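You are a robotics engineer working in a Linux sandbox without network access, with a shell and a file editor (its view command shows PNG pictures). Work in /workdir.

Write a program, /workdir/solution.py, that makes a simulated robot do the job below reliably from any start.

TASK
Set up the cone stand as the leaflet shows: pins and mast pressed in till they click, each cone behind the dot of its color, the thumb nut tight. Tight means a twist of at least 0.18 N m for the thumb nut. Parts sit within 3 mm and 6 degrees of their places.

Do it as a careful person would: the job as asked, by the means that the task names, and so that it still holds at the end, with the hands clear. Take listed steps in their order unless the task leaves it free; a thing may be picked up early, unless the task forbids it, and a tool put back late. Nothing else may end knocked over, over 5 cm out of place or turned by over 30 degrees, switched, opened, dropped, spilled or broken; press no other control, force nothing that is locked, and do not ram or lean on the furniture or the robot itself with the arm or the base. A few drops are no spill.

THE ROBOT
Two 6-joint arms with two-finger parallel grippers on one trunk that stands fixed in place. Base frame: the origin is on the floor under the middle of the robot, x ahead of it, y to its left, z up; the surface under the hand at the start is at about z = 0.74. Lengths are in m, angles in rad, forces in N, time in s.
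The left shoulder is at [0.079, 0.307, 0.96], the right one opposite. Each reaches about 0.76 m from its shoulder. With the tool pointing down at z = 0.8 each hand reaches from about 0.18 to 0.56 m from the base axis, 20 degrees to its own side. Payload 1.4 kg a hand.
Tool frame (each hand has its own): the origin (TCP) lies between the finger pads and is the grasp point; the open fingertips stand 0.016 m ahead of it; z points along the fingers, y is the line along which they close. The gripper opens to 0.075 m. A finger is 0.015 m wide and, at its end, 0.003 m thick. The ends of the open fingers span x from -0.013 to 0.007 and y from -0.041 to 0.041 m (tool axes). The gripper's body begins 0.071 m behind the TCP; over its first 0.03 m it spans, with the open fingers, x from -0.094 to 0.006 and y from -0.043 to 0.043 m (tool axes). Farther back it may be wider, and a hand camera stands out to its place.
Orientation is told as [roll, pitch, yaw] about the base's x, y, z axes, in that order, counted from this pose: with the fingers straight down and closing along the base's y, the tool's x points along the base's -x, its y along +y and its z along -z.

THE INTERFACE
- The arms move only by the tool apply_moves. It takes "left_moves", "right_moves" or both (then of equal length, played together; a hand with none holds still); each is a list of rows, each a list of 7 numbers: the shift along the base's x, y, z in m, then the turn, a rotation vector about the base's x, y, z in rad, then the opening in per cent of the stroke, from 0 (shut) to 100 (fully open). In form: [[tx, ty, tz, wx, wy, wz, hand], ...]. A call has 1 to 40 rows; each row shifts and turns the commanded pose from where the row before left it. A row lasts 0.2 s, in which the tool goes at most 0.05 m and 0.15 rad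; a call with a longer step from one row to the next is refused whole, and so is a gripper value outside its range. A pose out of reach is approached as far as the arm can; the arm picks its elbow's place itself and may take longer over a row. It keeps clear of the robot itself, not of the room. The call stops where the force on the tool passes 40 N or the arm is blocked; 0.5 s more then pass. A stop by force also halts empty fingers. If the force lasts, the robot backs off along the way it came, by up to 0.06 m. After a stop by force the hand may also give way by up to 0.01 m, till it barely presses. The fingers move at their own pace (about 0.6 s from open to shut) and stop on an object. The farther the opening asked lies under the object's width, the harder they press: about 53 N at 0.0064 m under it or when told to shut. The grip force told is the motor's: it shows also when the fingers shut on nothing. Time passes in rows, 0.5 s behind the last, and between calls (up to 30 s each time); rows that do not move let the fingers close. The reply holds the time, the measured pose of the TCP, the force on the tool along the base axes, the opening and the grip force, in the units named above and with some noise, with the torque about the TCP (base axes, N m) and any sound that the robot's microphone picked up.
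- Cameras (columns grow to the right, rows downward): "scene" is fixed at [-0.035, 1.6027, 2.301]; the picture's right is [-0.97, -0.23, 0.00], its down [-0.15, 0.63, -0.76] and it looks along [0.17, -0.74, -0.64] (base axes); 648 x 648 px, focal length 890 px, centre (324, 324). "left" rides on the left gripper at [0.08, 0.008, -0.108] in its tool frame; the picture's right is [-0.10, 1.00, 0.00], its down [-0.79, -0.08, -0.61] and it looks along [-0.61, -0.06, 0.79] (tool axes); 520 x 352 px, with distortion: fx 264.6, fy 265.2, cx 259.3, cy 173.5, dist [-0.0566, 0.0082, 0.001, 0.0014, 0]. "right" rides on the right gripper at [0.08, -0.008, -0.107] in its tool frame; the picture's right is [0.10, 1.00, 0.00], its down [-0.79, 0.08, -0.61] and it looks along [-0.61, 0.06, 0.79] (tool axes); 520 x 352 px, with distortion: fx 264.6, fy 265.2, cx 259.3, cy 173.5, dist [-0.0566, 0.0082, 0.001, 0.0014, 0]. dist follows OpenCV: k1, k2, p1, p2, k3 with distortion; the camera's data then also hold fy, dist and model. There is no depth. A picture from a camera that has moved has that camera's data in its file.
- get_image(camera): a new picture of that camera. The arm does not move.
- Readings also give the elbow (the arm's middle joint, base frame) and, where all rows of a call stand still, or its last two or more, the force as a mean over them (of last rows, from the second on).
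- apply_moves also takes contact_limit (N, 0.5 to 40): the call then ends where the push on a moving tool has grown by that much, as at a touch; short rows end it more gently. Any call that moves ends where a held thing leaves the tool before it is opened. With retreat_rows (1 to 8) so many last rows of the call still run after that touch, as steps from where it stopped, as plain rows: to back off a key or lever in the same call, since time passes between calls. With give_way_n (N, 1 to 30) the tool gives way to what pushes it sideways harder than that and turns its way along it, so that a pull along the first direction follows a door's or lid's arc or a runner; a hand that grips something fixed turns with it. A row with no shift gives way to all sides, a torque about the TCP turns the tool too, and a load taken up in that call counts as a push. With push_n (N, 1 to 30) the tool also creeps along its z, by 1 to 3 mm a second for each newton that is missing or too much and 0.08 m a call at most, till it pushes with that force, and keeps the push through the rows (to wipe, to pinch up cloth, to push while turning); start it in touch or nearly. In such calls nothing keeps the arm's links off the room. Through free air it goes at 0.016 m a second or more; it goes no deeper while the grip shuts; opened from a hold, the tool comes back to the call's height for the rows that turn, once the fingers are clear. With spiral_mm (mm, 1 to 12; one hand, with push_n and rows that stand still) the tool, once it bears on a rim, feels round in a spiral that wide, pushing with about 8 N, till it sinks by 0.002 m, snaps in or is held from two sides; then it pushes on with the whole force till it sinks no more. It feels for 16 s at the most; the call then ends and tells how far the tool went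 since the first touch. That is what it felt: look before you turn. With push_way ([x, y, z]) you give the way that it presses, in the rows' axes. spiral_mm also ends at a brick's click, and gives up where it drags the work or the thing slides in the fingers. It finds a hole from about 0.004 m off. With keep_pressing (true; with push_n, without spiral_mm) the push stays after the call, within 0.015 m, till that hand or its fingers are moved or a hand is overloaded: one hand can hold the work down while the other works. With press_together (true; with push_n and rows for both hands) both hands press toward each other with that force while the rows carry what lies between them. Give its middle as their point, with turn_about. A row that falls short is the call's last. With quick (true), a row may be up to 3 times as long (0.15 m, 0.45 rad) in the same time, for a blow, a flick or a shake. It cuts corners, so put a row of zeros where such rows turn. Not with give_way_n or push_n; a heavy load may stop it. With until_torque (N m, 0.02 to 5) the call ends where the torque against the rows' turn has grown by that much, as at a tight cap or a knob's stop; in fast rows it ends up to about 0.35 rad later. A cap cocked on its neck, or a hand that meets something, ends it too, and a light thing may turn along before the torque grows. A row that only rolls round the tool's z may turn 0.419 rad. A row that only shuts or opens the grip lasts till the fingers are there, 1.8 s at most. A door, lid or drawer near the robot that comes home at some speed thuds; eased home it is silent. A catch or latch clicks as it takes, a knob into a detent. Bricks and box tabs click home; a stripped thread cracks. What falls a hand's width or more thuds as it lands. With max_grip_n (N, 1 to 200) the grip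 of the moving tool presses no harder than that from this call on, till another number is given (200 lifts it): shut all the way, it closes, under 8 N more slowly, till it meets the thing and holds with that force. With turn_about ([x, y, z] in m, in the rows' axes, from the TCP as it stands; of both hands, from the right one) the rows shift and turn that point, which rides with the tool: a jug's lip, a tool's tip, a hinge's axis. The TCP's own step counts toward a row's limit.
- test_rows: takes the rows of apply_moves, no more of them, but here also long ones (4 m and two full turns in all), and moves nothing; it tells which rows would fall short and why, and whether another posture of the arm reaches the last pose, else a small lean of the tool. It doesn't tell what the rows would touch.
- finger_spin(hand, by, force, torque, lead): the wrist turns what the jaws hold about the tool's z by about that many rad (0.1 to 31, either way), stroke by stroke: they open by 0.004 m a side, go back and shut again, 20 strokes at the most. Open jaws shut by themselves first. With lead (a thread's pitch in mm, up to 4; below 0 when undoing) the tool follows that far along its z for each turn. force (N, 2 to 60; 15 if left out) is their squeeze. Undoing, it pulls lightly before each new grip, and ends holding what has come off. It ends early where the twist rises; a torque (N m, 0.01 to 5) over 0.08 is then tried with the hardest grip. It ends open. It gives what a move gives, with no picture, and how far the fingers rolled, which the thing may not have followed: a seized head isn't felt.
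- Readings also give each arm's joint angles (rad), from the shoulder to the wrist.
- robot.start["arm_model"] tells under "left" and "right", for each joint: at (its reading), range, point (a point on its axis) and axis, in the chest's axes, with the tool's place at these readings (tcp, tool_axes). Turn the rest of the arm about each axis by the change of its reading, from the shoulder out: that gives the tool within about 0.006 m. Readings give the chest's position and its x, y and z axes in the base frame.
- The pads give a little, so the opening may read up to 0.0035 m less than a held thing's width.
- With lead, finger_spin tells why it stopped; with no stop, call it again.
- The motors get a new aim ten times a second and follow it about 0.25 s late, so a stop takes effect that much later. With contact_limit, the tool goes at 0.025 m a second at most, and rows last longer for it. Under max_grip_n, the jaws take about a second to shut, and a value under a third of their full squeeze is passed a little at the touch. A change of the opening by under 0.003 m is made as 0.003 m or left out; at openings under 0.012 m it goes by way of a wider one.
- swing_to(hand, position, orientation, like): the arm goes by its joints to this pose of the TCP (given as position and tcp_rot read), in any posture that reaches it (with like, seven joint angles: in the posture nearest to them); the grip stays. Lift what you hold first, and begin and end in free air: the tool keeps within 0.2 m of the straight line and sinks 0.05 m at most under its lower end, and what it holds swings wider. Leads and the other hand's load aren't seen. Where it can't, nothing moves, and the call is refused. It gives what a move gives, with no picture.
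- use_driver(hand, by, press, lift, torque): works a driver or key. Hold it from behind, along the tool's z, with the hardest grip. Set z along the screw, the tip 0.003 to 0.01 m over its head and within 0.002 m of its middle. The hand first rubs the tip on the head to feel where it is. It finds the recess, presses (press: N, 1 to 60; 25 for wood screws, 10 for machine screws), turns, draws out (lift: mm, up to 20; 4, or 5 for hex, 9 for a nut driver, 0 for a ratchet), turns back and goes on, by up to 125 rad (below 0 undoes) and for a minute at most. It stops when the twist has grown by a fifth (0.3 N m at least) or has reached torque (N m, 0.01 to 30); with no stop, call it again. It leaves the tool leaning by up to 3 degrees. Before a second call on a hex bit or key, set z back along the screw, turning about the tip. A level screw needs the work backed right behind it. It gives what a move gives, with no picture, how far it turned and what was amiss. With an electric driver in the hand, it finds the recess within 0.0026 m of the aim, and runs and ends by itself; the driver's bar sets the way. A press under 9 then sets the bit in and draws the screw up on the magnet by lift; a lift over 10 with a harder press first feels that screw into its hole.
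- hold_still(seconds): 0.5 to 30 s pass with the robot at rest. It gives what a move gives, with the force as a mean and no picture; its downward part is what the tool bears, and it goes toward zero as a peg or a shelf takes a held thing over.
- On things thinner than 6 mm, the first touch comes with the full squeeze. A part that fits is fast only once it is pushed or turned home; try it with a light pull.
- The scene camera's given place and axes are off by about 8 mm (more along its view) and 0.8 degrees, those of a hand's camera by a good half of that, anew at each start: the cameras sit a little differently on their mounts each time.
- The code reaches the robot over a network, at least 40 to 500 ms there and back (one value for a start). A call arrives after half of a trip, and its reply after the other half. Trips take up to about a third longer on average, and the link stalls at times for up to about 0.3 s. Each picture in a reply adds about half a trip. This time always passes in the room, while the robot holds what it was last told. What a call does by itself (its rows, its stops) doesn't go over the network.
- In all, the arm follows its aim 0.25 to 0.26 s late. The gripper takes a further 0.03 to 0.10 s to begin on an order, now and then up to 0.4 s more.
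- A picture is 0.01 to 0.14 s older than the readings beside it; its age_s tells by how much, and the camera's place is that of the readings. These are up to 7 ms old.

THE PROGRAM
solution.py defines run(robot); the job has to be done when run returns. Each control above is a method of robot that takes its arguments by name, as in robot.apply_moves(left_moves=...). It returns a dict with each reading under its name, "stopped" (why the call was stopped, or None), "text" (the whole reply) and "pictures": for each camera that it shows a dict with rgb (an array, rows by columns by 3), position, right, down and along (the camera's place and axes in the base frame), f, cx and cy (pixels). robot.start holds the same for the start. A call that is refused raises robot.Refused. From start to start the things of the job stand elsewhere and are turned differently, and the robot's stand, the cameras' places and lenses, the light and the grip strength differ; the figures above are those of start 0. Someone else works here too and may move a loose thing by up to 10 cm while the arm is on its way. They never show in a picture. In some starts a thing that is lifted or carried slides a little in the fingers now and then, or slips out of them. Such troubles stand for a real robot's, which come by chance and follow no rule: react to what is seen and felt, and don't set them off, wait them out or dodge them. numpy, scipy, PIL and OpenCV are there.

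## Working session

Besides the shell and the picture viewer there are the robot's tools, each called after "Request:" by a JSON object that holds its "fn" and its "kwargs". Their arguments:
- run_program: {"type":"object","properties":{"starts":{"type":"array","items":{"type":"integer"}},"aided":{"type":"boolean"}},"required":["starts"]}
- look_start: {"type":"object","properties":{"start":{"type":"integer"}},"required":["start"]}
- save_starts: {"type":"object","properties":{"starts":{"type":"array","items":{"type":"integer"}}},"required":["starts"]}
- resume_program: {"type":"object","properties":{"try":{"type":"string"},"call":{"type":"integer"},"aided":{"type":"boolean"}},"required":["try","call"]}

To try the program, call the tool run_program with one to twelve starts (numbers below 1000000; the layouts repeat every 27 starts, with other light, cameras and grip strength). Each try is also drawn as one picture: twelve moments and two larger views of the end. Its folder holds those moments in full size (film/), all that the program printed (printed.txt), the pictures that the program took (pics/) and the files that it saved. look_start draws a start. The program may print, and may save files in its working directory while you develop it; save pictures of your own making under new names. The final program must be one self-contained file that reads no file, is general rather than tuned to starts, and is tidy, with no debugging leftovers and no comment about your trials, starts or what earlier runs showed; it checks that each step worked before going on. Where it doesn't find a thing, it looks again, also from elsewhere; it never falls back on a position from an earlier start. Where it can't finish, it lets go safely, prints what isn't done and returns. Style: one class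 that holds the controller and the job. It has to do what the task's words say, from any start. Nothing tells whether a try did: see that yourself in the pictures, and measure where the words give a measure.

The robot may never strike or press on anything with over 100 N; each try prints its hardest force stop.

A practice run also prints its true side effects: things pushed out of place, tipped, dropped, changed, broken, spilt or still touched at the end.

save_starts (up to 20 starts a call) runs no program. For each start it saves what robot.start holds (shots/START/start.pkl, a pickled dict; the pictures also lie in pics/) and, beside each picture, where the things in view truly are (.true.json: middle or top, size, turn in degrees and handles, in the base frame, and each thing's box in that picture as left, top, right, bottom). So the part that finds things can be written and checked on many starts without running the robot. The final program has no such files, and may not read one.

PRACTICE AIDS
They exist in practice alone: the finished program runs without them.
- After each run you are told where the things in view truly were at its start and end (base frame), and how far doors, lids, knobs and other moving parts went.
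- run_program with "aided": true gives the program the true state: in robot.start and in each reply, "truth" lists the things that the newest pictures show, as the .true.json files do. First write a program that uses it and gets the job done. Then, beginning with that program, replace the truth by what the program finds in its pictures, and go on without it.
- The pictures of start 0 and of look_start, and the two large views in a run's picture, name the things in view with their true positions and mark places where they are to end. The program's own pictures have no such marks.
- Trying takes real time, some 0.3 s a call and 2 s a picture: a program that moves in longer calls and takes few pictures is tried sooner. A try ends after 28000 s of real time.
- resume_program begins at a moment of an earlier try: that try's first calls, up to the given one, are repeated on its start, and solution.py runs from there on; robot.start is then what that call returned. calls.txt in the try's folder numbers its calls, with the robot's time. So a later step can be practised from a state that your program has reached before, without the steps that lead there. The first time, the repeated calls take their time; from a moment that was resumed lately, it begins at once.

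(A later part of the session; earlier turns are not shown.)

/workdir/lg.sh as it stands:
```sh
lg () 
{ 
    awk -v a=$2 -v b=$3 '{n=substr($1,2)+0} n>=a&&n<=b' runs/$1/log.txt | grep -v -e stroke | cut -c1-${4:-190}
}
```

Request:
{"fn": "run_program", "kwargs": {"starts": [30,33,40,42,46,53,31,35,27,28,32,48], "aided": true}}

```text
start 30: the program ran to its end; ended at 1387 s after 805 calls; force stops 0; side effects: none; picture: runs/030_start30/film.png
truly, at the start (base frame, m): cone stand base middle [0.406, -0.08, 0.762], turned -90.0 degrees; cone holder middle [0.299, 0.413, 0.76], turned 101.0 degrees; yellow thread cone middle [0.44, -0.484, 0.791], turned 39.0 degrees; cone holder middle [0.378, 0.391, 0.761], turned -92.0 degrees; green thread cone middle [0.372, -0.338, 0.791], turned -20.0 degrees; cone holder middle [0.26, 0.312, 0.763], turned -64.0 degrees; red thread cone middle [0.35, -0.455, 0.791], turned -90.0 degrees; cone holder middle [0.242, -0.029, 0.755], turned -20.0 degrees; blue thread cone middle [0.461, -0.333, 0.791], turned -23.0 degrees; thread guide bar middle [0.328, -0.249, 0.752], turned -180.0 degrees; spool pin middle [0.41, 0.333, 0.793], turned -99.0 degrees; spool pin middle [0.401, 0.273, 0.793], turned -99.0 degrees; spool pin middle [0.392, 0.214, 0.793], turned -99.0 degrees; spool pin middle [0.383, 0.155, 0.793], turned -99.0 degrees; square mast middle [0.48, 0.261, 0.843], turned -99.0 degrees; thumb nut middle [0.474, 0.145, 0.755], turned 129.0 degrees
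truly, at the end (base frame, m): cone stand base middle [0.406, -0.08, 0.762], turned -90.0 degrees; yellow thread cone middle [0.391, 0.027, 0.807], turned 110.0 degrees; green thread cone middle [0.391, -0.044, 0.807], turned 69.0 degrees; cone holder middle [0.39, 0.028, 0.776], turned -152.0 degrees; cone holder middle [0.39, -0.188, 0.776], turned -77.0 degrees; blue thread cone middle [0.39, -0.188, 0.807], turned 48.0 degrees; thread guide bar middle [0.449, -0.08, 0.931], turned -87.0 degrees; thumb nut middle [0.449, -0.08, 0.947], turned 92.0 degrees; cone stand thread parts board middle [0.365, -0.395, 0.744], turned -90.0 degrees; cone stand pin parts board middle [0.376, 0.247, 0.759], turned -99.0 degrees
Trouble: the fingers did not close on the pin.
Trouble: the fingers did not close on the pin.
The cone stand is set up.

start 33: the program ran to its end; ended at 1257 s after 724 calls; force stops 0; side effects: none; picture: runs/030_start33/film.png
truly, at the start (base frame, m): cone stand base middle [0.406, 0.02, 0.762], turned -90.0 degrees; cone holder middle [0.229, 0.504, 0.755], turned -150.0 degrees; yellow thread cone middle [0.457, -0.376, 0.791], turned 76.0 degrees; cone holder middle [0.266, 0.053, 0.755], turned -160.0 degrees; green thread cone middle [0.361, -0.222, 0.791], turned -90.0 degrees; cone holder middle [0.253, 0.271, 0.763], turned -123.0 degrees; red thread cone middle [0.35, -0.357, 0.791], turned -90.0 degrees; cone holder middle [0.533, 0.358, 0.755], turned -143.0 degrees; blue thread cone middle [0.473, -0.264, 0.791], turned 64.0 degrees; thread guide bar middle [0.213, -0.387, 0.753], turned 101.0 degrees; spool pin middle [0.386, 0.425, 0.793], turned -90.0 degrees; spool pin middle [0.386, 0.365, 0.793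], turned -90.0 degrees; spool pin middle [0.386, 0.305, 0.793], turned -90.0 degrees; spool pin middle [0.386, 0.245, 0.793], turned -90.0 degrees; square mast middle [0.466, 0.365, 0.843], turned -90.0 degrees; thumb nut middle [0.461, 0.265, 0.755], turned -90.0 degrees
truly, at the end (base frame, m): cone stand base middle [0.406, 0.02, 0.762], turned -90.0 degrees; yellow thread cone middle [0.391, 0.128, 0.807], turned 138.0 degrees; green thread cone middle [0.391, 0.055, 0.807], turned -28.0 degrees; thread guide bar middle [0.449, 0.02, 0.931], turned -91.0 degrees; square mast middle [0.449, 0.02, 0.856], turned -91.0 degrees; thumb nut middle [0.449, 0.02, 0.947], turned -128.0 degrees; cone stand pin parts board middle [0.366, 0.335, 0.759], turned -90.0 degrees; cone stand thread parts board middle [0.365, -0.297, 0.744], turned -90.0 degrees
The cone stand is set up.

start 40: the program ran to its end; ended at 1412 s after 806 calls; force stops 0; side effects: none; picture: runs/030_start40/film.png
truly, at the start (base frame, m): cone stand base middle [0.551, -0.037, 0.762], turned -90.0 degrees; cone holder middle [0.527, 0.444, 0.76], turned -133.0 degrees; yellow thread cone middle [0.601, -0.415, 0.791], turned -90.0 degrees; cone holder middle [0.36, 0.337, 0.759], turned 109.0 degrees; green thread cone middle [0.511, -0.27, 0.791], turned -90.0 degrees; cone holder middle [0.667, 0.273, 0.759], turned -86.0 degrees; red thread cone middle [0.501, -0.405, 0.791], turned -90.0 degrees; cone holder middle [0.418, -0.112, 0.755], turned 132.0 degrees; blue thread cone middle [0.608, -0.275, 0.791], turned 167.0 degrees; thread guide bar middle [0.359, -0.323, 0.748], turned 89.0 degrees; spool pin middle [0.548, 0.379, 0.793], turned -101.0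 degrees; spool pin middle [0.537, 0.32, 0.793], turned -101.0 degrees; spool pin middle [0.526, 0.261, 0.793], turned -101.0 degrees; spool pin middle [0.515, 0.202, 0.793], turned -101.0 degrees; square mast middle [0.615, 0.305, 0.843], turned -101.0 degrees; thumb nut middle [0.592, 0.208, 0.755], turned -101.0 degrees
truly, at the end (base frame, m): cone stand base middle [0.415, -0.043, 0.762], turned -91.0 degrees; green thread cone middle [0.401, -0.007, 0.807], turned -22.0 degrees; cone holder middle [0.396, -0.151, 0.776], turned 163.0 degrees; red thread cone middle [0.4, -0.078, 0.807], turned -18.0 degrees; blue thread cone middle [0.396, -0.152, 0.807], turned -144.0 degrees; thread guide bar middle [0.458, -0.044, 0.931], turned 92.0 degrees; square mast middle [0.458, -0.044, 0.856], turned -91.0 degrees; thumb nut middle [0.458, -0.044, 0.947], turned -138.0 degrees; cone stand thread parts board middle [0.516, -0.345, 0.744], turned -90.0 degrees; cone stand pin parts board middle [0.511, 0.294, 0.759], turned -101.0 degrees
The cone stand is set up.

start 42: the program ran to its end; ended at 1639 s after 895 calls; force stops 1, the hardest at 40 N; side effects: none; picture: runs/030_start42/film.png
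truly, at the start (base frame, m): cone stand base middle [0.567, -0.076, 0.762], turned -88.0 degrees; cone holder middle [0.507, 0.468, 0.755], turned 81.0 degrees; yellow thread cone middle [0.62, -0.428, 0.791], turned 114.0 degrees; cone holder middle [0.463, 0.241, 0.763], turned -9.0 degrees; green thread cone middle [0.545, -0.318, 0.791], turned -93.0 degrees; cone holder middle [0.743, 0.249, 0.755], turned 92.0 degrees; red thread cone middle [0.527, -0.452, 0.791], turned -93.0 degrees; cone holder middle [0.471, 0.125, 0.763], turned -109.0 degrees; blue thread cone middle [0.638, -0.281, 0.791], turned 125.0 degrees; thread guide bar middle [0.433, -0.5, 0.756], turned 78.0 degrees; spool pin middle [0.536, 0.325, 0.793], turned -90.0 degrees; spool pin middle [0.536, 0.265, 0.793], turned -90.0 degrees; spool pin middle [0.536, 0.205, 0.793], turned -90.0 degrees; spool pin middle [0.536, 0.145, 0.793], turned -90.0 degrees; square mast middle [0.616, 0.265, 0.843], turned -90.0 degrees; thumb nut middle [0.594, 0.164, 0.755], turned 119.0 degrees
truly, at the end (base frame, m): cone stand base middle [0.408, -0.082, 0.762], turned -89.0 degrees; cone holder middle [0.391, 0.026, 0.776], turned 55.0 degrees; yellow thread cone middle [0.392, 0.025, 0.807], turned 172.0 degrees; green thread cone middle [0.391, -0.048, 0.807], turned 26.0 degrees; red thread cone middle [0.394, -0.118, 0.807], turned -22.0 degrees; blue thread cone middle [0.395, -0.191, 0.807], turned -173.0 degrees; thread guide bar middle [0.451, -0.081, 0.931], turned -89.0 degrees; square mast middle [0.451, -0.081, 0.856], turned -90.0 degrees; thumb nut middle [0.451, -0.081, 0.947], turned 106.0 degrees; cone stand thread parts board middle [0.545, -0.393, 0.744], turned -93.0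 degrees
Trouble: the holder has been moved.
Trouble: there is no room to take the holder that way.
The cone stand is set up.

start 46: the program ran to its end; ended at 1560 s after 923 calls; force stops 0; side effects: none; picture: runs/030_start46/film.png
truly, at the start (base frame, m): cone stand base middle [0.57, -0.073, 0.762], turned -93.0 degrees; cone holder middle [0.452, 0.162, 0.763], turned -156.0 degrees; yellow thread cone middle [0.559, -0.44, 0.791], turned 42.0 degrees; cone holder middle [0.702, 0.04, 0.755], turned 145.0 degrees; green thread cone middle [0.472, -0.281, 0.791], turned -164.0 degrees; cone holder middle [0.37, -0.006, 0.755], turned 85.0 degrees; red thread cone middle [0.477, -0.463, 0.791], turned -88.0 degrees; cone holder middle [0.382, -0.165, 0.755], turned -70.0 degrees; blue thread cone middle [0.563, -0.308, 0.791], turned -110.0 degrees; thread guide bar middle [0.378, -0.454, 0.756], turned -90.0 degrees; spool pin middle [0.536, 0.325, 0.793], turned -90.0 degrees; spool pin middle [0.536, 0.265, 0.793], turned -90.0 degrees; spool pin middle [0.536, 0.205, 0.793], turned -90.0 degrees; spool pin middle [0.536, 0.145, 0.793], turned -90.0 degrees; square mast middle [0.616, 0.265, 0.843], turned -90.0 degrees; thumb nut middle [0.611, 0.165, 0.755], turned -90.0 degrees
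truly, at the end (base frame, m): cone stand base middle [0.399, -0.073, 0.762], turned -94.0 degrees; cone holder middle [0.386, -0.036, 0.776], turned 143.0 degrees; yellow thread cone middle [0.392, 0.036, 0.807], turned 94.0 degrees; cone holder middle [0.377, -0.179, 0.776], turned 82.0 degrees; green thread cone middle [0.387, -0.037, 0.807], turned -96.0 degrees; cone holder middle [0.391, 0.036, 0.776], turned 109.0 degrees; red thread cone middle [0.381, -0.109, 0.807], turned -6.0 degrees; cone holder middle [0.381, -0.108, 0.776], turned -32.0 degrees; blue thread cone middle [0.376, -0.18, 0.807], turned -56.0 degrees; thread guide bar middle [0.442, -0.076, 0.931], turned 89.0 degrees; square mast middle [0.442, -0.076, 0.856], turned -93.0 degrees; thumb nut middle [0.442, -0.076, 0.947], turned -140.0 degrees; cone stand thread parts board middle [0.489, -0.403, 0.744], turned -88.0 degrees
Trouble: the holder has been moved.
Trouble: the holder has been moved.
Trouble: the holder has been moved.
Trouble: there is no room to take the holder that way.
The cone stand is set up.

start 53: the program ran to its end; ended at 1718 s after 818 calls; force stops 0; side effects: cs bar is still touched; picture: runs/030_start53/film.png
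truly, at the start (base frame, m): cone stand base middle [0.416, -0.029, 0.762], turned -86.0 degrees; cone holder middle [0.244, 0.189, 0.763], turned 82.0 degrees; yellow thread cone middle [0.438, -0.412, 0.791], turned -91.0 degrees; cone holder middle [0.223, 0.291, 0.761], turned 114.0 degrees; green thread cone middle [0.34, -0.258, 0.791], turned 18.0 degrees; cone holder middle [0.276, -0.098, 0.755], turned 79.0 degrees; red thread cone middle [0.339, -0.4, 0.791], turned -91.0 degrees; cone holder middle [0.266, -0.009, 0.755], turned 145.0 degrees; blue thread cone middle [0.447, -0.243, 0.791], turned -116.0 degrees; thread guide bar middle [0.215, -0.273, 0.755], turned -84.0 degrees; spool pin middle [0.383, 0.385, 0.793], turned -87.0 degrees; spool pin middle [0.386, 0.325, 0.793], turned -87.0 degrees; spool pin middle [0.39, 0.265, 0.793], turned -87.0 degrees; spool pin middle [0.393, 0.205, 0.793], turned -87.0 degrees; square mast middle [0.466, 0.33, 0.843], turned -87.0 degrees; thumb nut middle [0.467, 0.23, 0.755], turned -87.0 degrees
truly, at the end (base frame, m): cone stand base middle [0.416, -0.029, 0.762], turned -86.0 degrees; cone holder middle [0.398, 0.006, 0.776], turned 132.0 degrees; yellow thread cone middle [0.394, 0.076, 0.807], turned -22.0 degrees; cone holder middle [0.403, -0.067, 0.776], turned 168.0 degrees; green thread cone middle [0.399, 0.005, 0.807], turned 91.0 degrees; cone holder middle [0.408, -0.139, 0.776], turned 47.0 degrees; red thread cone middle [0.404, -0.067, 0.807], turned 3.0 degrees; cone holder middle [0.393, 0.077, 0.776], turned -161.0 degrees; blue thread cone middle [0.409, -0.138, 0.807], turned -50.0 degrees; thread guide bar middle [0.456, -0.024, 0.987], turned -86.0 degrees; spool pin middle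 [0.398, 0.005, 0.79], turned -145.0 degrees; square mast middle [0.459, -0.026, 0.856], turned -87.0 degrees; thumb nut middle [0.467, 0.23, 0.755], turned -87.0 degrees; leaflet middle [0.704, -0.034, 0.873], turned -95.0 degrees; cone stand pin parts board middle [0.368, 0.294, 0.759], turned -87.0 degrees; cone stand thread parts board middle [0.355, -0.34, 0.744], turned -91.0 degrees
Trouble: the left arm was stopped (out of reach).
Trouble: the cone has been moved.
Trouble: the right arm was stopped (out of reach).
Trouble: the right arm was stopped (out of reach).
Trouble: the right arm was stopped (out of reach).

start 31: the program ran to its end; ended at 697 s after 407 calls; force stops 0; side effects: none; picture: runs/030_start31/film.png
truly, at the start (base frame, m): cone stand base middle [0.404, 0.061, 0.762], turned -88.0 degrees; cone holder middle [0.225, 0.417, 0.762], turned 111.0 degrees; yellow thread cone middle [0.485, -0.32, 0.791], turned -89.0 degrees; cone holder middle [0.263, 0.011, 0.755], turned -118.0 degrees; green thread cone middle [0.394, -0.165, 0.791], turned 23.0 degrees; cone holder middle [0.21, 0.331, 0.759], turned -92.0 degrees; red thread cone middle [0.385, -0.312, 0.791], turned -89.0 degrees; cone holder middle [0.288, 0.602, 0.755], turned -48.0 degrees; blue thread cone middle [0.476, -0.186, 0.791], turned 6.0 degrees; thread guide bar middle [0.293, -0.321, 0.756], turned 98.0 degrees; spool pin middle [0.386, 0.475, 0.793], turned -90.0 degrees; spool pin middle [0.386, 0.415, 0.793], turned -90.0 degrees; spool pin middle [0.386, 0.355, 0.793], turned -90.0 degrees; spool pin middle [0.386, 0.295, 0.793], turned -90.0 degrees; square mast middle [0.466, 0.415, 0.843], turned -90.0 degrees; thumb nut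 middle [0.461, 0.315, 0.755], turned -90.0 degrees
truly, at the end (base frame, m): cone stand base middle [0.404, 0.061, 0.762], turned -88.0 degrees; yellow thread cone middle [0.485, -0.32, 0.791], turned -89.0 degrees; cone holder middle [0.392, -0.049, 0.776], turned -161.0 degrees; green thread cone middle [0.394, -0.165, 0.791], turned 23.0 degrees; cone holder middle [0.21, 0.331, 0.759], turned -92.0 degrees; red thread cone middle [0.385, -0.312, 0.791], turned -89.0 degrees; cone holder middle [0.384, 0.169, 0.776], turned -109.0 degrees; blue thread cone middle [0.476, -0.186, 0.791], turned 6.0 degrees; thread guide bar middle [0.293, -0.321, 0.756], turned 98.0 degrees; spool pin middle [0.392, -0.048, 0.79], turned -148.0 degrees; square mast middle [0.466, 0.415, 0.843], turned -90.0 degrees; thumb nut middle [0.461, 0.315, 0.755], turned -90.0 degrees; cone stand pin parts board middle [0.366, 0.385, 0.759], turned -90.0 degrees; cone stand thread parts board middle [0.399, -0.251, 0.744], turned -89.0 degrees; doll quilt middle [0.591, -0.482, 0.759], its own corners [[0.567, -0.524, 0.741], [0.502, -0.471, 0.741], [0.723, -0.482, 0.741], [0.675, -0.597, 0.741]], 26% lying open
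Trouble: the holder is not where it was.
Trouble: the holder is not where it was.
Trouble: the holder is not where it was.
Trouble: the holder is not where it was.
Trouble: the holder is not where it was.

start 35: the program ran to its end; ended at 1476 s after 775 calls; force stops 0; side effects: none; picture: runs/030_start35/film.png
truly, at the start (base frame, m): cone stand base middle [0.453, 0.02, 0.762], turned -96.0 degrees; cone holder middle [0.239, 0.456, 0.755], turned -132.0 degrees; yellow thread cone middle [0.55, -0.351, 0.791], turned 128.0 degrees; cone holder middle [0.345, 0.546, 0.755], turned -70.0 degrees; green thread cone middle [0.443, -0.219, 0.791], turned -87.0 degrees; cone holder middle [0.595, 0.255, 0.755], turned -62.0 degrees; red thread cone middle [0.44, -0.355, 0.791], turned -87.0 degrees; cone holder middle [0.329, 0.344, 0.763], turned 109.0 degrees; blue thread cone middle [0.534, -0.183, 0.791], turned -171.0 degrees; thread guide bar middle [0.327, -0.308, 0.756], turned 110.0 degrees; spool pin middle [0.436, 0.425, 0.793], turned -90.0 degrees; spool pin middle [0.436, 0.365, 0.793], turned -90.0 degrees; spool pin middle [0.436, 0.305, 0.793], turned -90.0 degrees; spool pin middle [0.436, 0.245, 0.793], turned -90.0 degrees; square mast middle [0.516, 0.365, 0.843], turned -90.0 degrees; thumb nut middle [0.511, 0.265, 0.755], turned -90.0 degrees
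truly, at the end (base frame, m): cone stand base middle [0.403, 0.023, 0.762], turned -96.0 degrees; yellow thread cone middle [0.397, 0.132, 0.807], turned -148.0 degrees; cone holder middle [0.39, 0.061, 0.776], turned -153.0 degrees; green thread cone middle [0.391, 0.06, 0.807], turned -35.0 degrees; cone holder middle [0.376, -0.083, 0.776], turned -113.0 degrees; red thread cone middle [0.384, -0.011, 0.807], turned -2.0 degrees; blue thread cone middle [0.375, -0.084, 0.807], turned -116.0 degrees; thread guide bar middle [0.445, 0.018, 0.931], turned -95.0 degrees; square mast middle [0.445, 0.019, 0.856], turned -95.0 degrees; thumb nut middle [0.445, 0.019, 0.947], turned -134.0 degrees; cone stand pin parts board middle [0.416, 0.335, 0.759], turned -90.0 degrees; cone stand thread parts board middle [0.452, -0.294, 0.744], turned -87.0 degrees
The cone stand is set up.

start 27: the program ran to its end; ended at 1670 s after 891 calls; force stops 3, the hardest at 44 N; side effects: none; picture: runs/030_start27/film.png
truly, at the start (base frame, m): cone stand base middle [0.456, -0.08, 0.762], turned -90.0 degrees; cone holder middle [0.365, 0.287, 0.763], turned -61.0 degrees; yellow thread cone middle [0.487, -0.445, 0.791], turned -176.0 degrees; cone holder middle [0.308, -0.07, 0.755], turned 138.0 degrees; green thread cone middle [0.391, -0.284, 0.791], turned -74.0 degrees; cone holder middle [0.366, 0.202, 0.763], turned 81.0 degrees; red thread cone middle [0.401, -0.452, 0.791], turned -87.0 degrees; cone holder middle [0.272, 0.222, 0.762], turned 167.0 degrees; blue thread cone middle [0.483, -0.317, 0.791], turned 115.0 degrees; thread guide bar middle [0.304, -0.442, 0.756], turned 95.0 degrees; spool pin middle [0.426, 0.324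, 0.793], turned -86.0 degrees; spool pin middle [0.43, 0.264, 0.793], turned -86.0 degrees; spool pin middle [0.434, 0.204, 0.793], turned -86.0 degrees; spool pin middle [0.438, 0.145, 0.793], turned -86.0 degrees; square mast middle [0.509, 0.27, 0.843], turned -86.0 degrees; thumb nut middle [0.511, 0.17, 0.755], turned -86.0 degrees
truly, at the end (base frame, m): cone stand base middle [0.396, -0.084, 0.762], turned -90.0 degrees; cone holder middle [0.382, -0.193, 0.776], turned 80.0 degrees; green thread cone middle [0.382, -0.049, 0.807], turned -1.0 degrees; red thread cone middle [0.38, -0.121, 0.807], turned 21.0 degrees; cone holder middle [0.381, -0.121, 0.776], turned 130.0 degrees; blue thread cone middle [0.382, -0.194, 0.807], turned -173.0 degrees; thread guide bar middle [0.439, -0.084, 0.931], turned -86.0 degrees; square mast middle [0.439, -0.084, 0.856], turned -179.0 degrees; thumb nut middle [0.439, -0.084, 0.947], turned -130.0 degrees; cone stand thread parts board middle [0.413, -0.391, 0.744], turned -87.0 degrees; cone stand pin parts board middle [0.412, 0.233, 0.759], turned -86.0 degrees
The cone stand is set up.

start 28: the program ran to its end; ended at 1333 s after 763 calls; force stops 0; side effects: none; picture: runs/030_start28/film.png
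truly, at the start (base frame, m): cone stand base middle [0.493, -0.142, 0.762], turned -87.0 degrees; cone holder middle [0.348, 0.267, 0.763], turned 160.0 degrees; yellow thread cone middle [0.57, -0.498, 0.791], turned 94.0 degrees; cone holder middle [0.628, 0.099, 0.759], turned -57.0 degrees; green thread cone middle [0.464, -0.377, 0.791], turned -89.0 degrees; cone holder middle [0.447, 0.268, 0.763], turned -83.0 degrees; red thread cone middle [0.455, -0.512, 0.791], turned -89.0 degrees; cone holder middle [0.358, 0.037, 0.761], turned -32.0 degrees; blue thread cone middle [0.546, -0.377, 0.791], turned -3.0 degrees; thread guide bar middle [0.37, -0.453, 0.756], turned -89.0 degrees; spool pin middle [0.499, 0.268, 0.793], turned -92.0 degrees; spool pin middle [0.497, 0.208, 0.793], turned -92.0 degrees; spool pin middle [0.494, 0.148, 0.793], turned -92.0 degrees; spool pin middle [0.492, 0.088, 0.793], turned -92.0 degrees; square mast middle [0.577, 0.205, 0.843], turned -92.0 degrees; thumb nut middle [0.568, 0.105, 0.755], turned -92.0 degrees
truly, at the end (base frame, m): cone stand base middle [0.353, -0.146, 0.762], turned -87.0 degrees; cone holder middle [0.339, -0.183, 0.776], turned -110.0 degrees; red thread cone middle [0.339, -0.183, 0.807], turned 22.0 degrees; cone holder middle [0.342, -0.255, 0.776], turned -90.0 degrees; blue thread cone middle [0.341, -0.256, 0.807], turned -28.0 degrees; thread guide bar middle [0.396, -0.144, 0.931], turned 93.0 degrees; square mast middle [0.396, -0.144, 0.856], turned -177.0 degrees; cone stand thread parts board middle [0.47, -0.452, 0.744], turned -89.0 degrees
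The cone stand is set up.

start 32: the program ran to its end; ended at 759 s after 429 calls; force stops 0; side effects: none; picture: runs/030_start32/film.png
truly, at the start (base frame, m): cone stand base middle [0.417, -0.027, 0.762], turned -93.0 degrees; cone holder middle [0.285, 0.28, 0.763], turned 42.0 degrees; yellow thread cone middle [0.436, -0.424, 0.791], turned -92.0 degrees; cone holder middle [0.277, 0.204, 0.763], turned -177.0 degrees; green thread cone middle [0.35, -0.277, 0.791], turned -92.0 degrees; red thread cone middle [0.336, -0.411, 0.791], turned -92.0 degrees; cone holder middle [0.63, 0.249, 0.755], turned -13.0 degrees; blue thread cone middle [0.462, -0.247, 0.791], turned -156.0 degrees; thread guide bar middle [0.238, -0.242, 0.756], turned -91.0 degrees; spool pin middle [0.386, 0.375, 0.793], turned -90.0 degrees; spool pin middle [0.386, 0.315, 0.793], turned -90.0 degrees; spool pin middle [0.386, 0.255, 0.793], turned -90.0 degrees; spool pin middle [0.386, 0.195, 0.793], turned -90.0 degrees; square mast middle [0.466, 0.315, 0.843], turned -90.0 degrees; thumb nut middle [0.451, 0.202, 0.755], turned 149.0 degrees; cone stand pin parts board middle [0.366, 0.285, 0.759], turned -90.0 degrees
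truly, at the end (base frame, m): cone stand base middle [0.417, -0.027, 0.762], turned -93.0 degrees; cone holder middle [0.403, 0.01, 0.776], turned 7.0 degrees; yellow thread cone middle [0.436, -0.424, 0.791], turned -92.0 degrees; cone holder middle [0.406, 0.082, 0.776], turned -120.0 degrees; green thread cone middle [0.285, -0.307, 0.791], turned -93.0 degrees; cone holder middle [0.218, 0.396, 0.76], turned -2.0 degrees; red thread cone middle [0.336, -0.411, 0.791], turned -92.0 degrees; cone holder middle [0.395, -0.134, 0.776], turned -78.0 degrees; blue thread cone middle [0.462, -0.247, 0.791], turned -156.0 degrees; thread guide bar middle [0.238, -0.242, 0.756], turned -91.0 degrees; spool pin middle [0.406, 0.082, 0.79], turned -133.0 degrees; spool pin middle [0.403, 0.01, 0.79], turned -124.0 degrees; spool pin middle [0.395, -0.134, 0.79], turned -129.0 degrees; spool pin middle [0.399, -0.062, 0.79], turned -118.0 degrees; square mast middle [0.466, 0.315, 0.843], turned -90.0 degrees; thumb nut middle [0.451, 0.202, 0.755], turned 149.0 degrees
Trouble: the holder is not where it was.
Trouble: the holder is not where it was.
Trouble: the holder is not where it was.
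Trouble: the holder is not where it was.
Trouble: the holder is not where it was.

start 48: the program ran to its end; ended at 1616 s after 807 calls; force stops 1, the hardest at 40 N; side effects: none; picture: runs/030_start48/film.png
truly, at the start (base frame, m): cone stand base middle [0.502, 0.076, 0.762], turned -85.0 degrees; cone holder middle [0.34, 0.176, 0.755], turned -177.0 degrees; yellow thread cone middle [0.557, -0.328, 0.791], turned -93.0 degrees; cone holder middle [0.601, 0.607, 0.755], turned 99.0 degrees; green thread cone middle [0.474, -0.179, 0.791], turned -93.0 degrees; cone holder middle [0.367, -0.023, 0.755], turned -102.0 degrees; red thread cone middle [0.458, -0.313, 0.791], turned -93.0 degrees; cone holder middle [0.598, 0.507, 0.763], turned 43.0 degrees; blue thread cone middle [0.575, -0.147, 0.791], turned -39.0 degrees; thread guide bar middle [0.416, -0.237, 0.756], turned -179.0 degrees; spool pin middle [0.486, 0.475, 0.793], turned -90.0 degrees; spool pin middle [0.486, 0.415, 0.793], turned -90.0 degrees; spool pin middle [0.486, 0.355, 0.793], turned -90.0 degrees; spool pin middle [0.486, 0.295, 0.793], turned -90.0 degrees; square mast middle [0.566, 0.415, 0.843], turned -90.0 degrees; thumb nut middle [0.561, 0.315, 0.755], turned -90.0 degrees
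truly, at the end (base frame, m): cone stand base middle [0.407, 0.08, 0.762], turned -85.0 degrees; yellow thread cone middle [0.383, 0.186, 0.807], turned -59.0 degrees; cone holder middle [0.382, 0.186, 0.776], turned 37.0 degrees; green thread cone middle [0.389, 0.115, 0.807], turned -58.0 degrees; red thread cone middle [0.395, 0.043, 0.807], turned -32.0 degrees; cone holder middle [0.389, 0.114, 0.776], turned 29.0 degrees; blue thread cone middle [0.401, -0.03, 0.807], turned 15.0 degrees; thread guide bar middle [0.45, 0.084, 0.931], turned -84.0 degrees; square mast middle [0.45, 0.084, 0.856], turned -83.0 degrees; thumb nut middle [0.45, 0.084, 0.947], turned -115.0 degrees; cone stand pin parts board middle [0.466, 0.385, 0.759], turned -90.0 degrees; cone stand thread parts board middle [0.476, -0.254, 0.744], turned -93.0 degrees
The cone stand is set up.
```

```bash
cd /workdir && python3 sm.py '030_*' | cut -c1-900
```

```text
== 030_start27
   holdL12@65:m3p0>ground sockR10@84:m0p0 pinL25@102:m5p1 pinL25@143:m5p1 pinL25@182:m14p3 pinL18@268:m0p0 pinR32@286:m5p1 holdL12@329:m4p1 holdL12@363:m4p1 holdR20@393:m4p1 holdR12@426:m4p1 coneR15@455:m4p1 coneR15@486:m4p1 coneR15@515:m4p1 coneR15@546:m4p1 mastL43@577:m14p4 mastR10@693:m0p0 barR23@709:m5p1 nutL38@748:m5p1 nutR20@782:m0p0w54 end t 1665
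== 030_start28
   sockR20@65:m0p0 pinL32@90:m9p2 pinL25@149:m6p1 pinL25@192:m5p1 pinR32@230:m6p1 holdL41@274:m4p1 holdL20@304:m5p1 holdL12@339:m5p1 holdR3@374:m4p1 coneR30@405:m4p1 coneR15@437:m4p1 coneR15@466:m4p1 coneR15@498:m4p1 mastL43@530:m5p1 mastR10@580:m0p0 barR23@596:m4p1 nutL44@629:m5p1 nutR20@661:m0p0w51 end t 1329
== 030_start30
   pinL25@65:m6p1 pinL25@112:m5p1 pinL25@155:m5p1 pinR32@193:m0p0 
   !204 t349 (the fingers did not close on the pin) [fit_next, take, hold, grasp, grasp]
   pinR32@212:m0p0 
   !222 t382 (the fingers did not close on the pin) [fit_next, take, hold, grasp, grasp]
   pinR32@230:m11p3 holdL28@295:m4p1 holdL12@328:m5p1 holdL12@366:m5p1 holdR12@402:m4p1 coneR15@432:m4p1 coneR15@462:m5p1 coneR15@495:m4p1 coneR15@525:m4p1 mastL43@554:m6p1 barR-8@608:m3p0>ground barR30@628:m4p1 nutL38@660:m5p1 nutR26@695:m0p0w55 end t 1382
== 030_start31
   pinL25@67:m6p1 pinL25@114:m5p1 pinL25@151:m4p1 pinL25@186:m5p1 holdR12@224:m4p1 holdL12@256:m4p1 holdL3@286:m0p0 
   !292 t497 (the holder is not where it was) [fit_next, take, hold, grasp, grasp, sight]
   holdL3@304:m4p1 holdL3@333:m0p0 
   !339 t579 (the holder is not where it was) [fit_next, take, hold, grasp, grasp, sight]
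   holdL3@351:m0p0 
   !356 t609 (the holder is not where it was) [fit_next, take, hold, grasp, grasp, sight]
   holdL3@368:m0p0 
   !373 t638 (the holder is not where it was) [fit_next, take, hold, grasp, grasp, sight]
   holdL3@385:m0p0 
   !390 t667 (the holder is not where it was) [fit_next, take, hold, grasp, grasp, sight]
   holdL3@402:m0p0 
   !407 t697 (the holder is not where it was) [fit_next, take, hold, grasp, grasp, sight]
   end t 697
== 030_start32
   pinL25@65:m4p1 pinL25@100:m6p1 pinL25@145:m7p2 pinL25@194:m4p1 holdL28@230:m4p1 holdL12@265:m5p1 holdL12@302:m5p1 holdL3@343:m0p0 
   !349 t600 (the holder is not where it was) [fit_next, take, hold, grasp, grasp, sight]
   holdL3@360:m0p0 
   !365 t632 (the holder is not where it was) [fit_next, take, hold, grasp, grasp, sight]
   holdL3@376:m0p0 
   !381 t665 (the holder is not where it was) [fit_next, take, hold, grasp, grasp, sight]
   holdL3@392:m0p0 
   !397 t697 (the holder is not where it was) [fit_next, take, hold, grasp, grasp, sight]
   holdL3@408:m0p0 
   !413 t728 (the holder is not where it was) [fit_next, take, hold, grasp, grasp, sight]
   holdL3@424:m0p0 
   !429 t759 (the holder is not where it was) [fit_next, take, hold, grasp, grasp, sight]
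   end t 759
== 030_start33
   pinL25@67:m4p1 pinL25@99:m4p1 pinL25@135:m4p1 pinL25@169:m4p1 holdL12@202:m4p1 holdL12@236:m5p1 holdR12@273:m4p1 holdL12@304:m4p1 coneR30@336:m4p1 coneR15@369:m4p1 coneR15@404:m4p1 coneR15@434:m4p1 mastL25@465:m4p1 barR-8@503:m3p0>ground barR35@526:m5p1 nutL26@567:m5p1 nutL44@605:m0p0w58 end t 1251
== 030_start35
   sockL20@65:m0p0 pinL25@82:m6p1 pinL25@130:m5p1 pinL25@171:m5p1 pinL25@215:m5p1 holdL35@253:m5p1 holdL12@290:m5p1 holdL12@327:m4p1 holdL12@358:m4p1 coneR30@388:m4p1 coneR15@420:m4p1 coneR15@451:m4p1 coneR15@482:m4p1 mastL18@514:m4p1 barR20@555:m3p0>ground barR30@577:m5p1 nutL26@614:m7p2w65 end t 1471
== 030_start40
   holdL28@69:m3p0>ground sockR41@90:m0p0 pinL32@112:m4p1 pinL25@145:m5p1 pinL25@185:m4p1 pinL25@221:m7p1 holdL20@270:m5p1 holdL12@311:m4p1 holdL12@346:m5p1 holdL50@382:m3p0>ground holdL35@403:m5p1 coneR30@440:m5p1 coneR15@475:m4p1 coneR15@506:m4p1 coneR30@540:m4p1 mastL37@570:m5p1 barR23@617:m6p1 nutL32@662:m4p1 nutR38@691:m0p0w59 end t 1407
== 030_start42
   sockR35@69:m0p0 pinL38@95:m5p1 pinR18@136:m0p0 pinL25@152:m4p1 pinL25@187:m4p1 pinL25@220:m5p1 holdL28@261:m0p0 
   !269 t504 (the holder has been moved) [fit_next, take, hold, grasp, grasp, sight, check_surroundings]
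   holdL28@280:m5p1 holdL12@317:m6p2 holdL12@355:m4p1 mastL43@384:m5p1 holdL50@429:m0p0 
   !433 t792 (there is no room to take the holder that way) [fit_next, take, hold, grasp, grasp, sight]
   holdL50@440:m3p0>ground holdR46@461:m6p2 coneR30@499:m4p1 coneR15@529:m4p1 coneR36@559:m4p1 coneR30@590:m4p1 mastR18@620:m0p0 barR30@636:m5p1 nutL38@673:m23p6w61 end t 1632
== 030_start46
   holdL12@69:m3p0>ground holdR12@89:m3p0>ground sockR41@110:m0p0 
   !117 t192 (the holder has been moved) [fit_next, bring_base_near, pull_base, pull_base, grasp, grasp, sight, check_surroundings]
   sockR41@130:m0p0 
   !137 t222 (the holder has been moved) [fit_next, bring_base_near, pull_base, pull_base, grasp, grasp, sight, check_surroundings]
   sockR41@150:m0p0 
   !157 t252 (the holder has been moved) [fit_next, bring_base_near, pull_base, pull_base, grasp, grasp, sight, check_surroundings]
   sockR41@170:m0p0 pinL32@194:m6p1 pinL25@243:m8p2 pinL25@300:m5p1 pinL25@343:m4p1 holdL12@382:m4p1 holdL12@413:m4p1 holdR12@444:m4p1 holdL46@478:m0p0 
   !482 t794 (there is no room to take the holder that way) [fit_next, take, hold, grasp, grasp, sight]
   holdL50@489:m3p0>ground holdL35@509:m6p2 coneR23@548:m4p1 coneR15@583:m4p1 coneR15@613:m4p1 coneR23@645:m4p1 mastL37@677:m7p1 barR23@738:m5p1 nutL32@779:m4p1 nutR32@811:m0p0w57 end t 1555
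== 030_start48
   holdR12@65:m3p0>ground holdL12@85:m3p0>ground sockL28@104:m0p0 pinL25@124:m4p1 pinL25@162:m5p1 pinL25@202:m4p1 pinL25@239:m4p1 holdR12@275:m4p1 holdL12@306:m4p1 holdL35@338:m4p1 holdL41@373:m4p1 coneR42@407:m5p2 coneR30@443:m4p1 coneR23@475:m4p1 coneR23@506:m4p1 mastL31@538:m5p1 barR15@589:m3p0>ground barL30@609:m6p1 nutL20@658:m4p1w66 end t 1610
== 030_start53
   pinL25@65:m8p2 pinL25@121:m4p1 pinL25@155:m4p1 pinL25@191:m4p1 holdL12@226:m4p1 holdL12@255:m4p1 holdR12@288:m5p1 holdL3@322:m0p0 
   !327 t635 (the left arm was stopped (out of reach)) [fit_next, take, hold, grasp, grasp, slide, follow]
   holdL3@336:m5p1 coneR23@372:m4p1 coneR15@403:m0p0 
   !407 t791 (the cone has been moved) [fit_next, take, hold, grasp, grasp, sight, check_surroundings]
   coneR15@419:m5p1 coneR15@453:m4p1 coneR15@487:m4p1 mastL31@517:m36p11 barR23@753:m0p0 
   !760 t1597 (the right arm was stopped (out of reach)) [fit_next, take, hold, grasp, grasp, slide, follow]
   barR23@769:m0p0 
   !776 t1632 (the right arm was stopped (out of reach)) [fit_next, take, hold, grasp, grasp, slide, follow]
   barR23@785:m0p0 
   !792 t1666 (the right arm was stopped (out of reach)) [fit_next, take, hold, grasp, grasp, slide, follow]
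   barR23@801:m2p0 
   !818 t1717 ("a pose is out of the right arms reach") [fit_next, deliver, deliver, insert, line_up, stroke, joints_for]
   end t 1717
```

```bash
cd /workdir && . lg.sh; lg 030_start31 286 304; lg 030_start31 333 352; lg 030_start32 343 361; echo; lg 030_start53 322 336;  lg 030_start53 745 820
```

```text
[286 t478] confirm holder [0.71, 0.97] [-0.1  0.5 -0.1  0.1  0.2 -0.2]
[286 t478]   placed True ERR [ 0.2 -0.6  0. ] tilt 0.0/0
[286 t478] checkpoint 07_holder call 286 cpu 108
[286 t478] GRASP holder  left az 60 lean 3 follow 0 roll 0 past 0 ease 0.25 [208.6 332.2 744.4] yaw -89.9 tilt 8.6
[290 t495]   fit sight holder 0.64 d [ 5.2 -0.  -2.4] z 742.0 tilt 9.5
[292 t497]   fit sight holder 0.28 d [ 2.2 -2.   0.3] z 742.3 tilt 10.2
[292 t497] TROUBLE RuntimeError('the holder is not where it was') ['fit_next:2241', 'take:1881', 'hold:1873', 'grasp:2390', 'grasp:1855', 'sight:1926']
[292 t497] recover
[304 t515]   fit find_lost holder 0.94 d [-4.1 -2.2  0. ] z 744.0 tilt 9.6
[304 t515] GRASP holder  left az 45 lean 3 follow 0 roll 0 past 0 ease 0.22 [225.4 418.  745.6] yaw -90.4 tilt 15.5
[333 t561] confirm holder [0.82, 0.67] [ 0.8  0.1 -0.  -1.  -2.  -0. ]
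[333 t561]   placed True ERR [-0.2  0.4  0. ] tilt 0.0/0
[333 t561] checkpoint 08_holder call 333 cpu 133
[333 t561] GRASP holder  left az 60 lean 3 follow 0 roll 0 past 0 ease 0.20 [211.9 333.8 744. ] yaw -90.4 tilt 9.6
[337 t577]   fit sight holder 0.69 d [ 2.  -1.5 -2. ] z 742.0 tilt 9.6
[339 t579]   fit sight holder 0.28 d [ 2.7 -1.8 -0.8] z 741.2 tilt 10.0
[339 t579] TROUBLE RuntimeError('the holder is not where it was') ['fit_next:2241', 'take:1881', 'hold:1873', 'grasp:2390', 'grasp:1855', 'sight:1926']
[339 t579] recover
[351 t597]   fit find_lost holder 0.95 d [-4.9 -2.   0.1] z 744.1 tilt 9.4
[351 t597] GRASP holder  left az 60 lean 3 follow 0 roll 0 past 0 ease 0.21 [211.1 334.  744.1] yaw -90.9 tilt 9.4
[343 t581] confirm holder [0.79, 0.84] [ 0.  -0.3 -0.7  0.9 -0.6 -0.3]
[343 t581]   placed True ERR [ 0.7 -0.3  0. ] tilt 0.0/0
[343 t581] checkpoint 08_holder call 343 cpu 117
[343 t581] GRASP holder  left az 90 lean 3 follow 0 roll 0 past 0 ease 0.32 [217.3 396.1 744. ] yaw -89.8 tilt 11.0
[347 t599]   fit sight holder 0.68 d [ 3.7  2.  -0.6] z 743.4 tilt 11.5
[349 t600]   fit sight holder 0.30 d [ 2.1 -0.3  0.3] z 743.7 tilt 14.8
[349 t600] TROUBLE RuntimeError('the holder is not where it was') ['fit_next:2241', 'take:1881', 'hold:1873', 'grasp:2390', 'grasp:1855', 'sight:1926']
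[349 t600] recover
[360 t620]   fit find_lost holder 0.98 d [-1.4  0.3 -0.2] z 743.8 tilt 11.3
[360 t620] GRASP holder  left az 90 lean 3 follow 0 roll 0 past 0 ease 0.30 [218.6 400.3 743.8] yaw -89.8 tilt 11.3

[322 t612] confirm holder [0.7, 0.89] [ 0.5 -0.5 -0.4 -0.1  0.6  1.3]
[322 t612]   placed True ERR [-0.4  1.1  0. ] tilt 0.0/0
[322 t612] checkpoint 08_holder call 322 cpu 113
[322 t612] GRASP holder  left az 120 lean 3 follow 0 roll 0 past 0 ease 0.17 [221.2 290.4 744.5] yaw -90.1 tilt 13.1
[326 t634]   fit sight holder 0.93 d [4. 2. 1.] z 745.6 tilt 12.9
[327 t635]    >> left hand out of reach, approached as far as the arm can: row 1 (row 1: the arm would meet the robot's body; short by 0.006 m and 0.0 rad)
[327 t635] TROUBLE RuntimeError('the left arm was stopped (out of reach)') ['fit_next:2241', 'take:1881', 'hold:1873', 'grasp:2390', 'grasp:1856', 'slide:1090', 'follow:1083']
[327 t635] recover
[336 t650] GRASP holder  left az 45 lean 3 follow 0 roll 0 past 0 ease 0.26 [225.2 292.5 745.6] yaw -90.0 tilt 12.9
[746 t1565]    wide [0.77, 0.82] [0.8, 0.83] [-0.1 -0.1 -0.3  0.   0.1 -0. ]
[746 t1565] measure mast [0.77, 0.82] marks 57/82 grip [ 0.8  0.5  1.5  0.   0.3 -0. ]
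[746 t1565]     at [-2.1 -0.4  5. ] ERR [-1.6 -1.1  0. ] tilt 0.4/1
[746 t1565]   softness 6.1
[747 t1570]   press 15 w0.0 aim 0.0 at [-2.6 -1.6  2.3] rot [-0.3 -0.  -0.3] F [ 5.2 -5.2  6.5]
[748 t1573]   press 21 w0.0 aim 0.0 at [-1.4  0.7  2.1] rot [-0.   0.2 -0. ] F [-1.5 -0.2  1.6]
[749 t1575]    >> heard: snap
[749 t1575]   press 27 w0.0 aim 0.0 at [-1.6 -1.5  0.4] rot [ 0.1  0.2 -0.3] F [ 0.4 -1.4  1.8]
[753 t1578] confirm mast [0.77, 0.79] [-1.9  0.6  1.   0.5  0.1  0.3]
[753 t1578]   placed True ERR [-0.1 -0.   0. ] tilt 0.0/0
[753 t1578] checkpoint 14_bar call 753 cpu 319
[753 t1578] GRASP bar  right az 90 lean 23 follow 1 roll 17 past 0 ease 0.15 [ 212.5 -275.2  743.9] yaw 6.8 tilt 11.8
[757 t1592]   fit sight bar 0.92 d [4.9 0.8 2.1] z 746.0 tilt 15.1
[759 t1595]   fit sight bar 0.94 d [1.2 1.3 0.7] z 746.7 tilt 15.5
[760 t1597]    >> right hand out of reach, approached as far as the arm can: row 2 (row 2: the arm would meet the robot's body; short by 0.005 m and 0.0 rad)
[760 t1597] TROUBLE RuntimeError('the right arm was stopped (out of reach)') ['fit_next:2241', 'take:1881', 'hold:1873', 'grasp:2390', 'grasp:1856', 'slide:1090', 'follow:1083']
[760 t1597] recover
[769 t1614] GRASP bar  right az 90 lean 23 follow 1 roll 17 past 0 ease 0.12 [ 218.5 -273.1  746.7] yaw 6.7 tilt 15.5
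[773 t1627]   fit sight bar 0.92 d [-1.3 -0.1 -0.5] z 746.2 tilt 14.4
[775 t1629]   fit sight bar 0.94 d [1.6 0.1 0.6] z 746.8 tilt 15.1
[776 t1632]    >> right hand out of reach, approached as far as the arm can: row 4 (row 4: the arm would meet the robot's body; short by 0.006 m and 0.0 rad)
[776 t1632] TROUBLE RuntimeError('the right arm was stopped (out of reach)') ['fit_next:2241', 'take:1881', 'hold:1873', 'grasp:2390', 'grasp:1856', 'slide:1090', 'follow:1083']
[776 t1632] recover
[785 t1649] GRASP bar  right az 90 lean 23 follow 1 roll 17 past 0 ease 0.13 [ 218.8 -273.   746.8] yaw 6.6 tilt 15.1
[789 t1661]   fit sight bar 0.91 d [-1.5 -0.4 -0.8] z 745.9 tilt 15.0
[791 t1664]   fit sight bar 0.95 d [0.8 0.5 0.8] z 746.7 tilt 15.2
[792 t1666]    >> right hand out of reach, approached as far as the arm can: row 3 (row 3: the arm would meet the robot's body; short by 0.007 m and 0.0 rad)
[792 t1666] TROUBLE RuntimeError('the right arm was stopped (out of reach)') ['fit_next:2241', 'take:1881', 'hold:1873', 'grasp:2390', 'grasp:1856', 'slide:1090', 'follow:1083']
[792 t1666] recover
[801 t1683] GRASP bar  right az 90 lean 23 follow 1 roll 17 past 0 ease 0.12 [ 218.  -273.   746.7] yaw 6.8 tilt 15.2
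[805 t1695]   fit sight bar 0.91 d [-1.4 -0.5 -0.5] z 746.2 tilt 14.0
[807 t1698]   fit sight bar 0.94 d [2.6 0.4 1.1] z 747.3 tilt 15.0
[809 t1700]   fit sight bar 0.93 d [0.8 0.1 0.2] z 747.5 tilt 15.4
[811 t1704]   shut 24.4
[813 t1705] measure bar [0.93] marks 78/80 grip [-0.7 -1.2 -1.6  1.4  3.5 -0.6]
[813 t1705] DELIVER bar mast [459.2 -27.9 923. ] yaw 3.8 tilt 0.0
[815 t1712]   shown [np.int64(79), np.int64(262)] 262
[815 t1712]   lookouts [array([-63.4, 338.5, 106.1]), array([-324.8,  114.4,  106.1])]
[818 t1717] measure bar [0.81, 0.89] marks 84/99 grip [ 0.  -1.   1.8 -0.1 -4.5  0.2]
[818 t1717]     at [-1.8  2.3 55.3] ERR [ 0.3  0.1 -0.7] tilt 5.0/4
```

```bash
cd /workdir && MASK=1 python3 vw.py "030_start31:range(287,293) 030_start31:range(334,340) 030_start32:range(344,350)" 0.9 0 0 3
```

```text
(no output)
```

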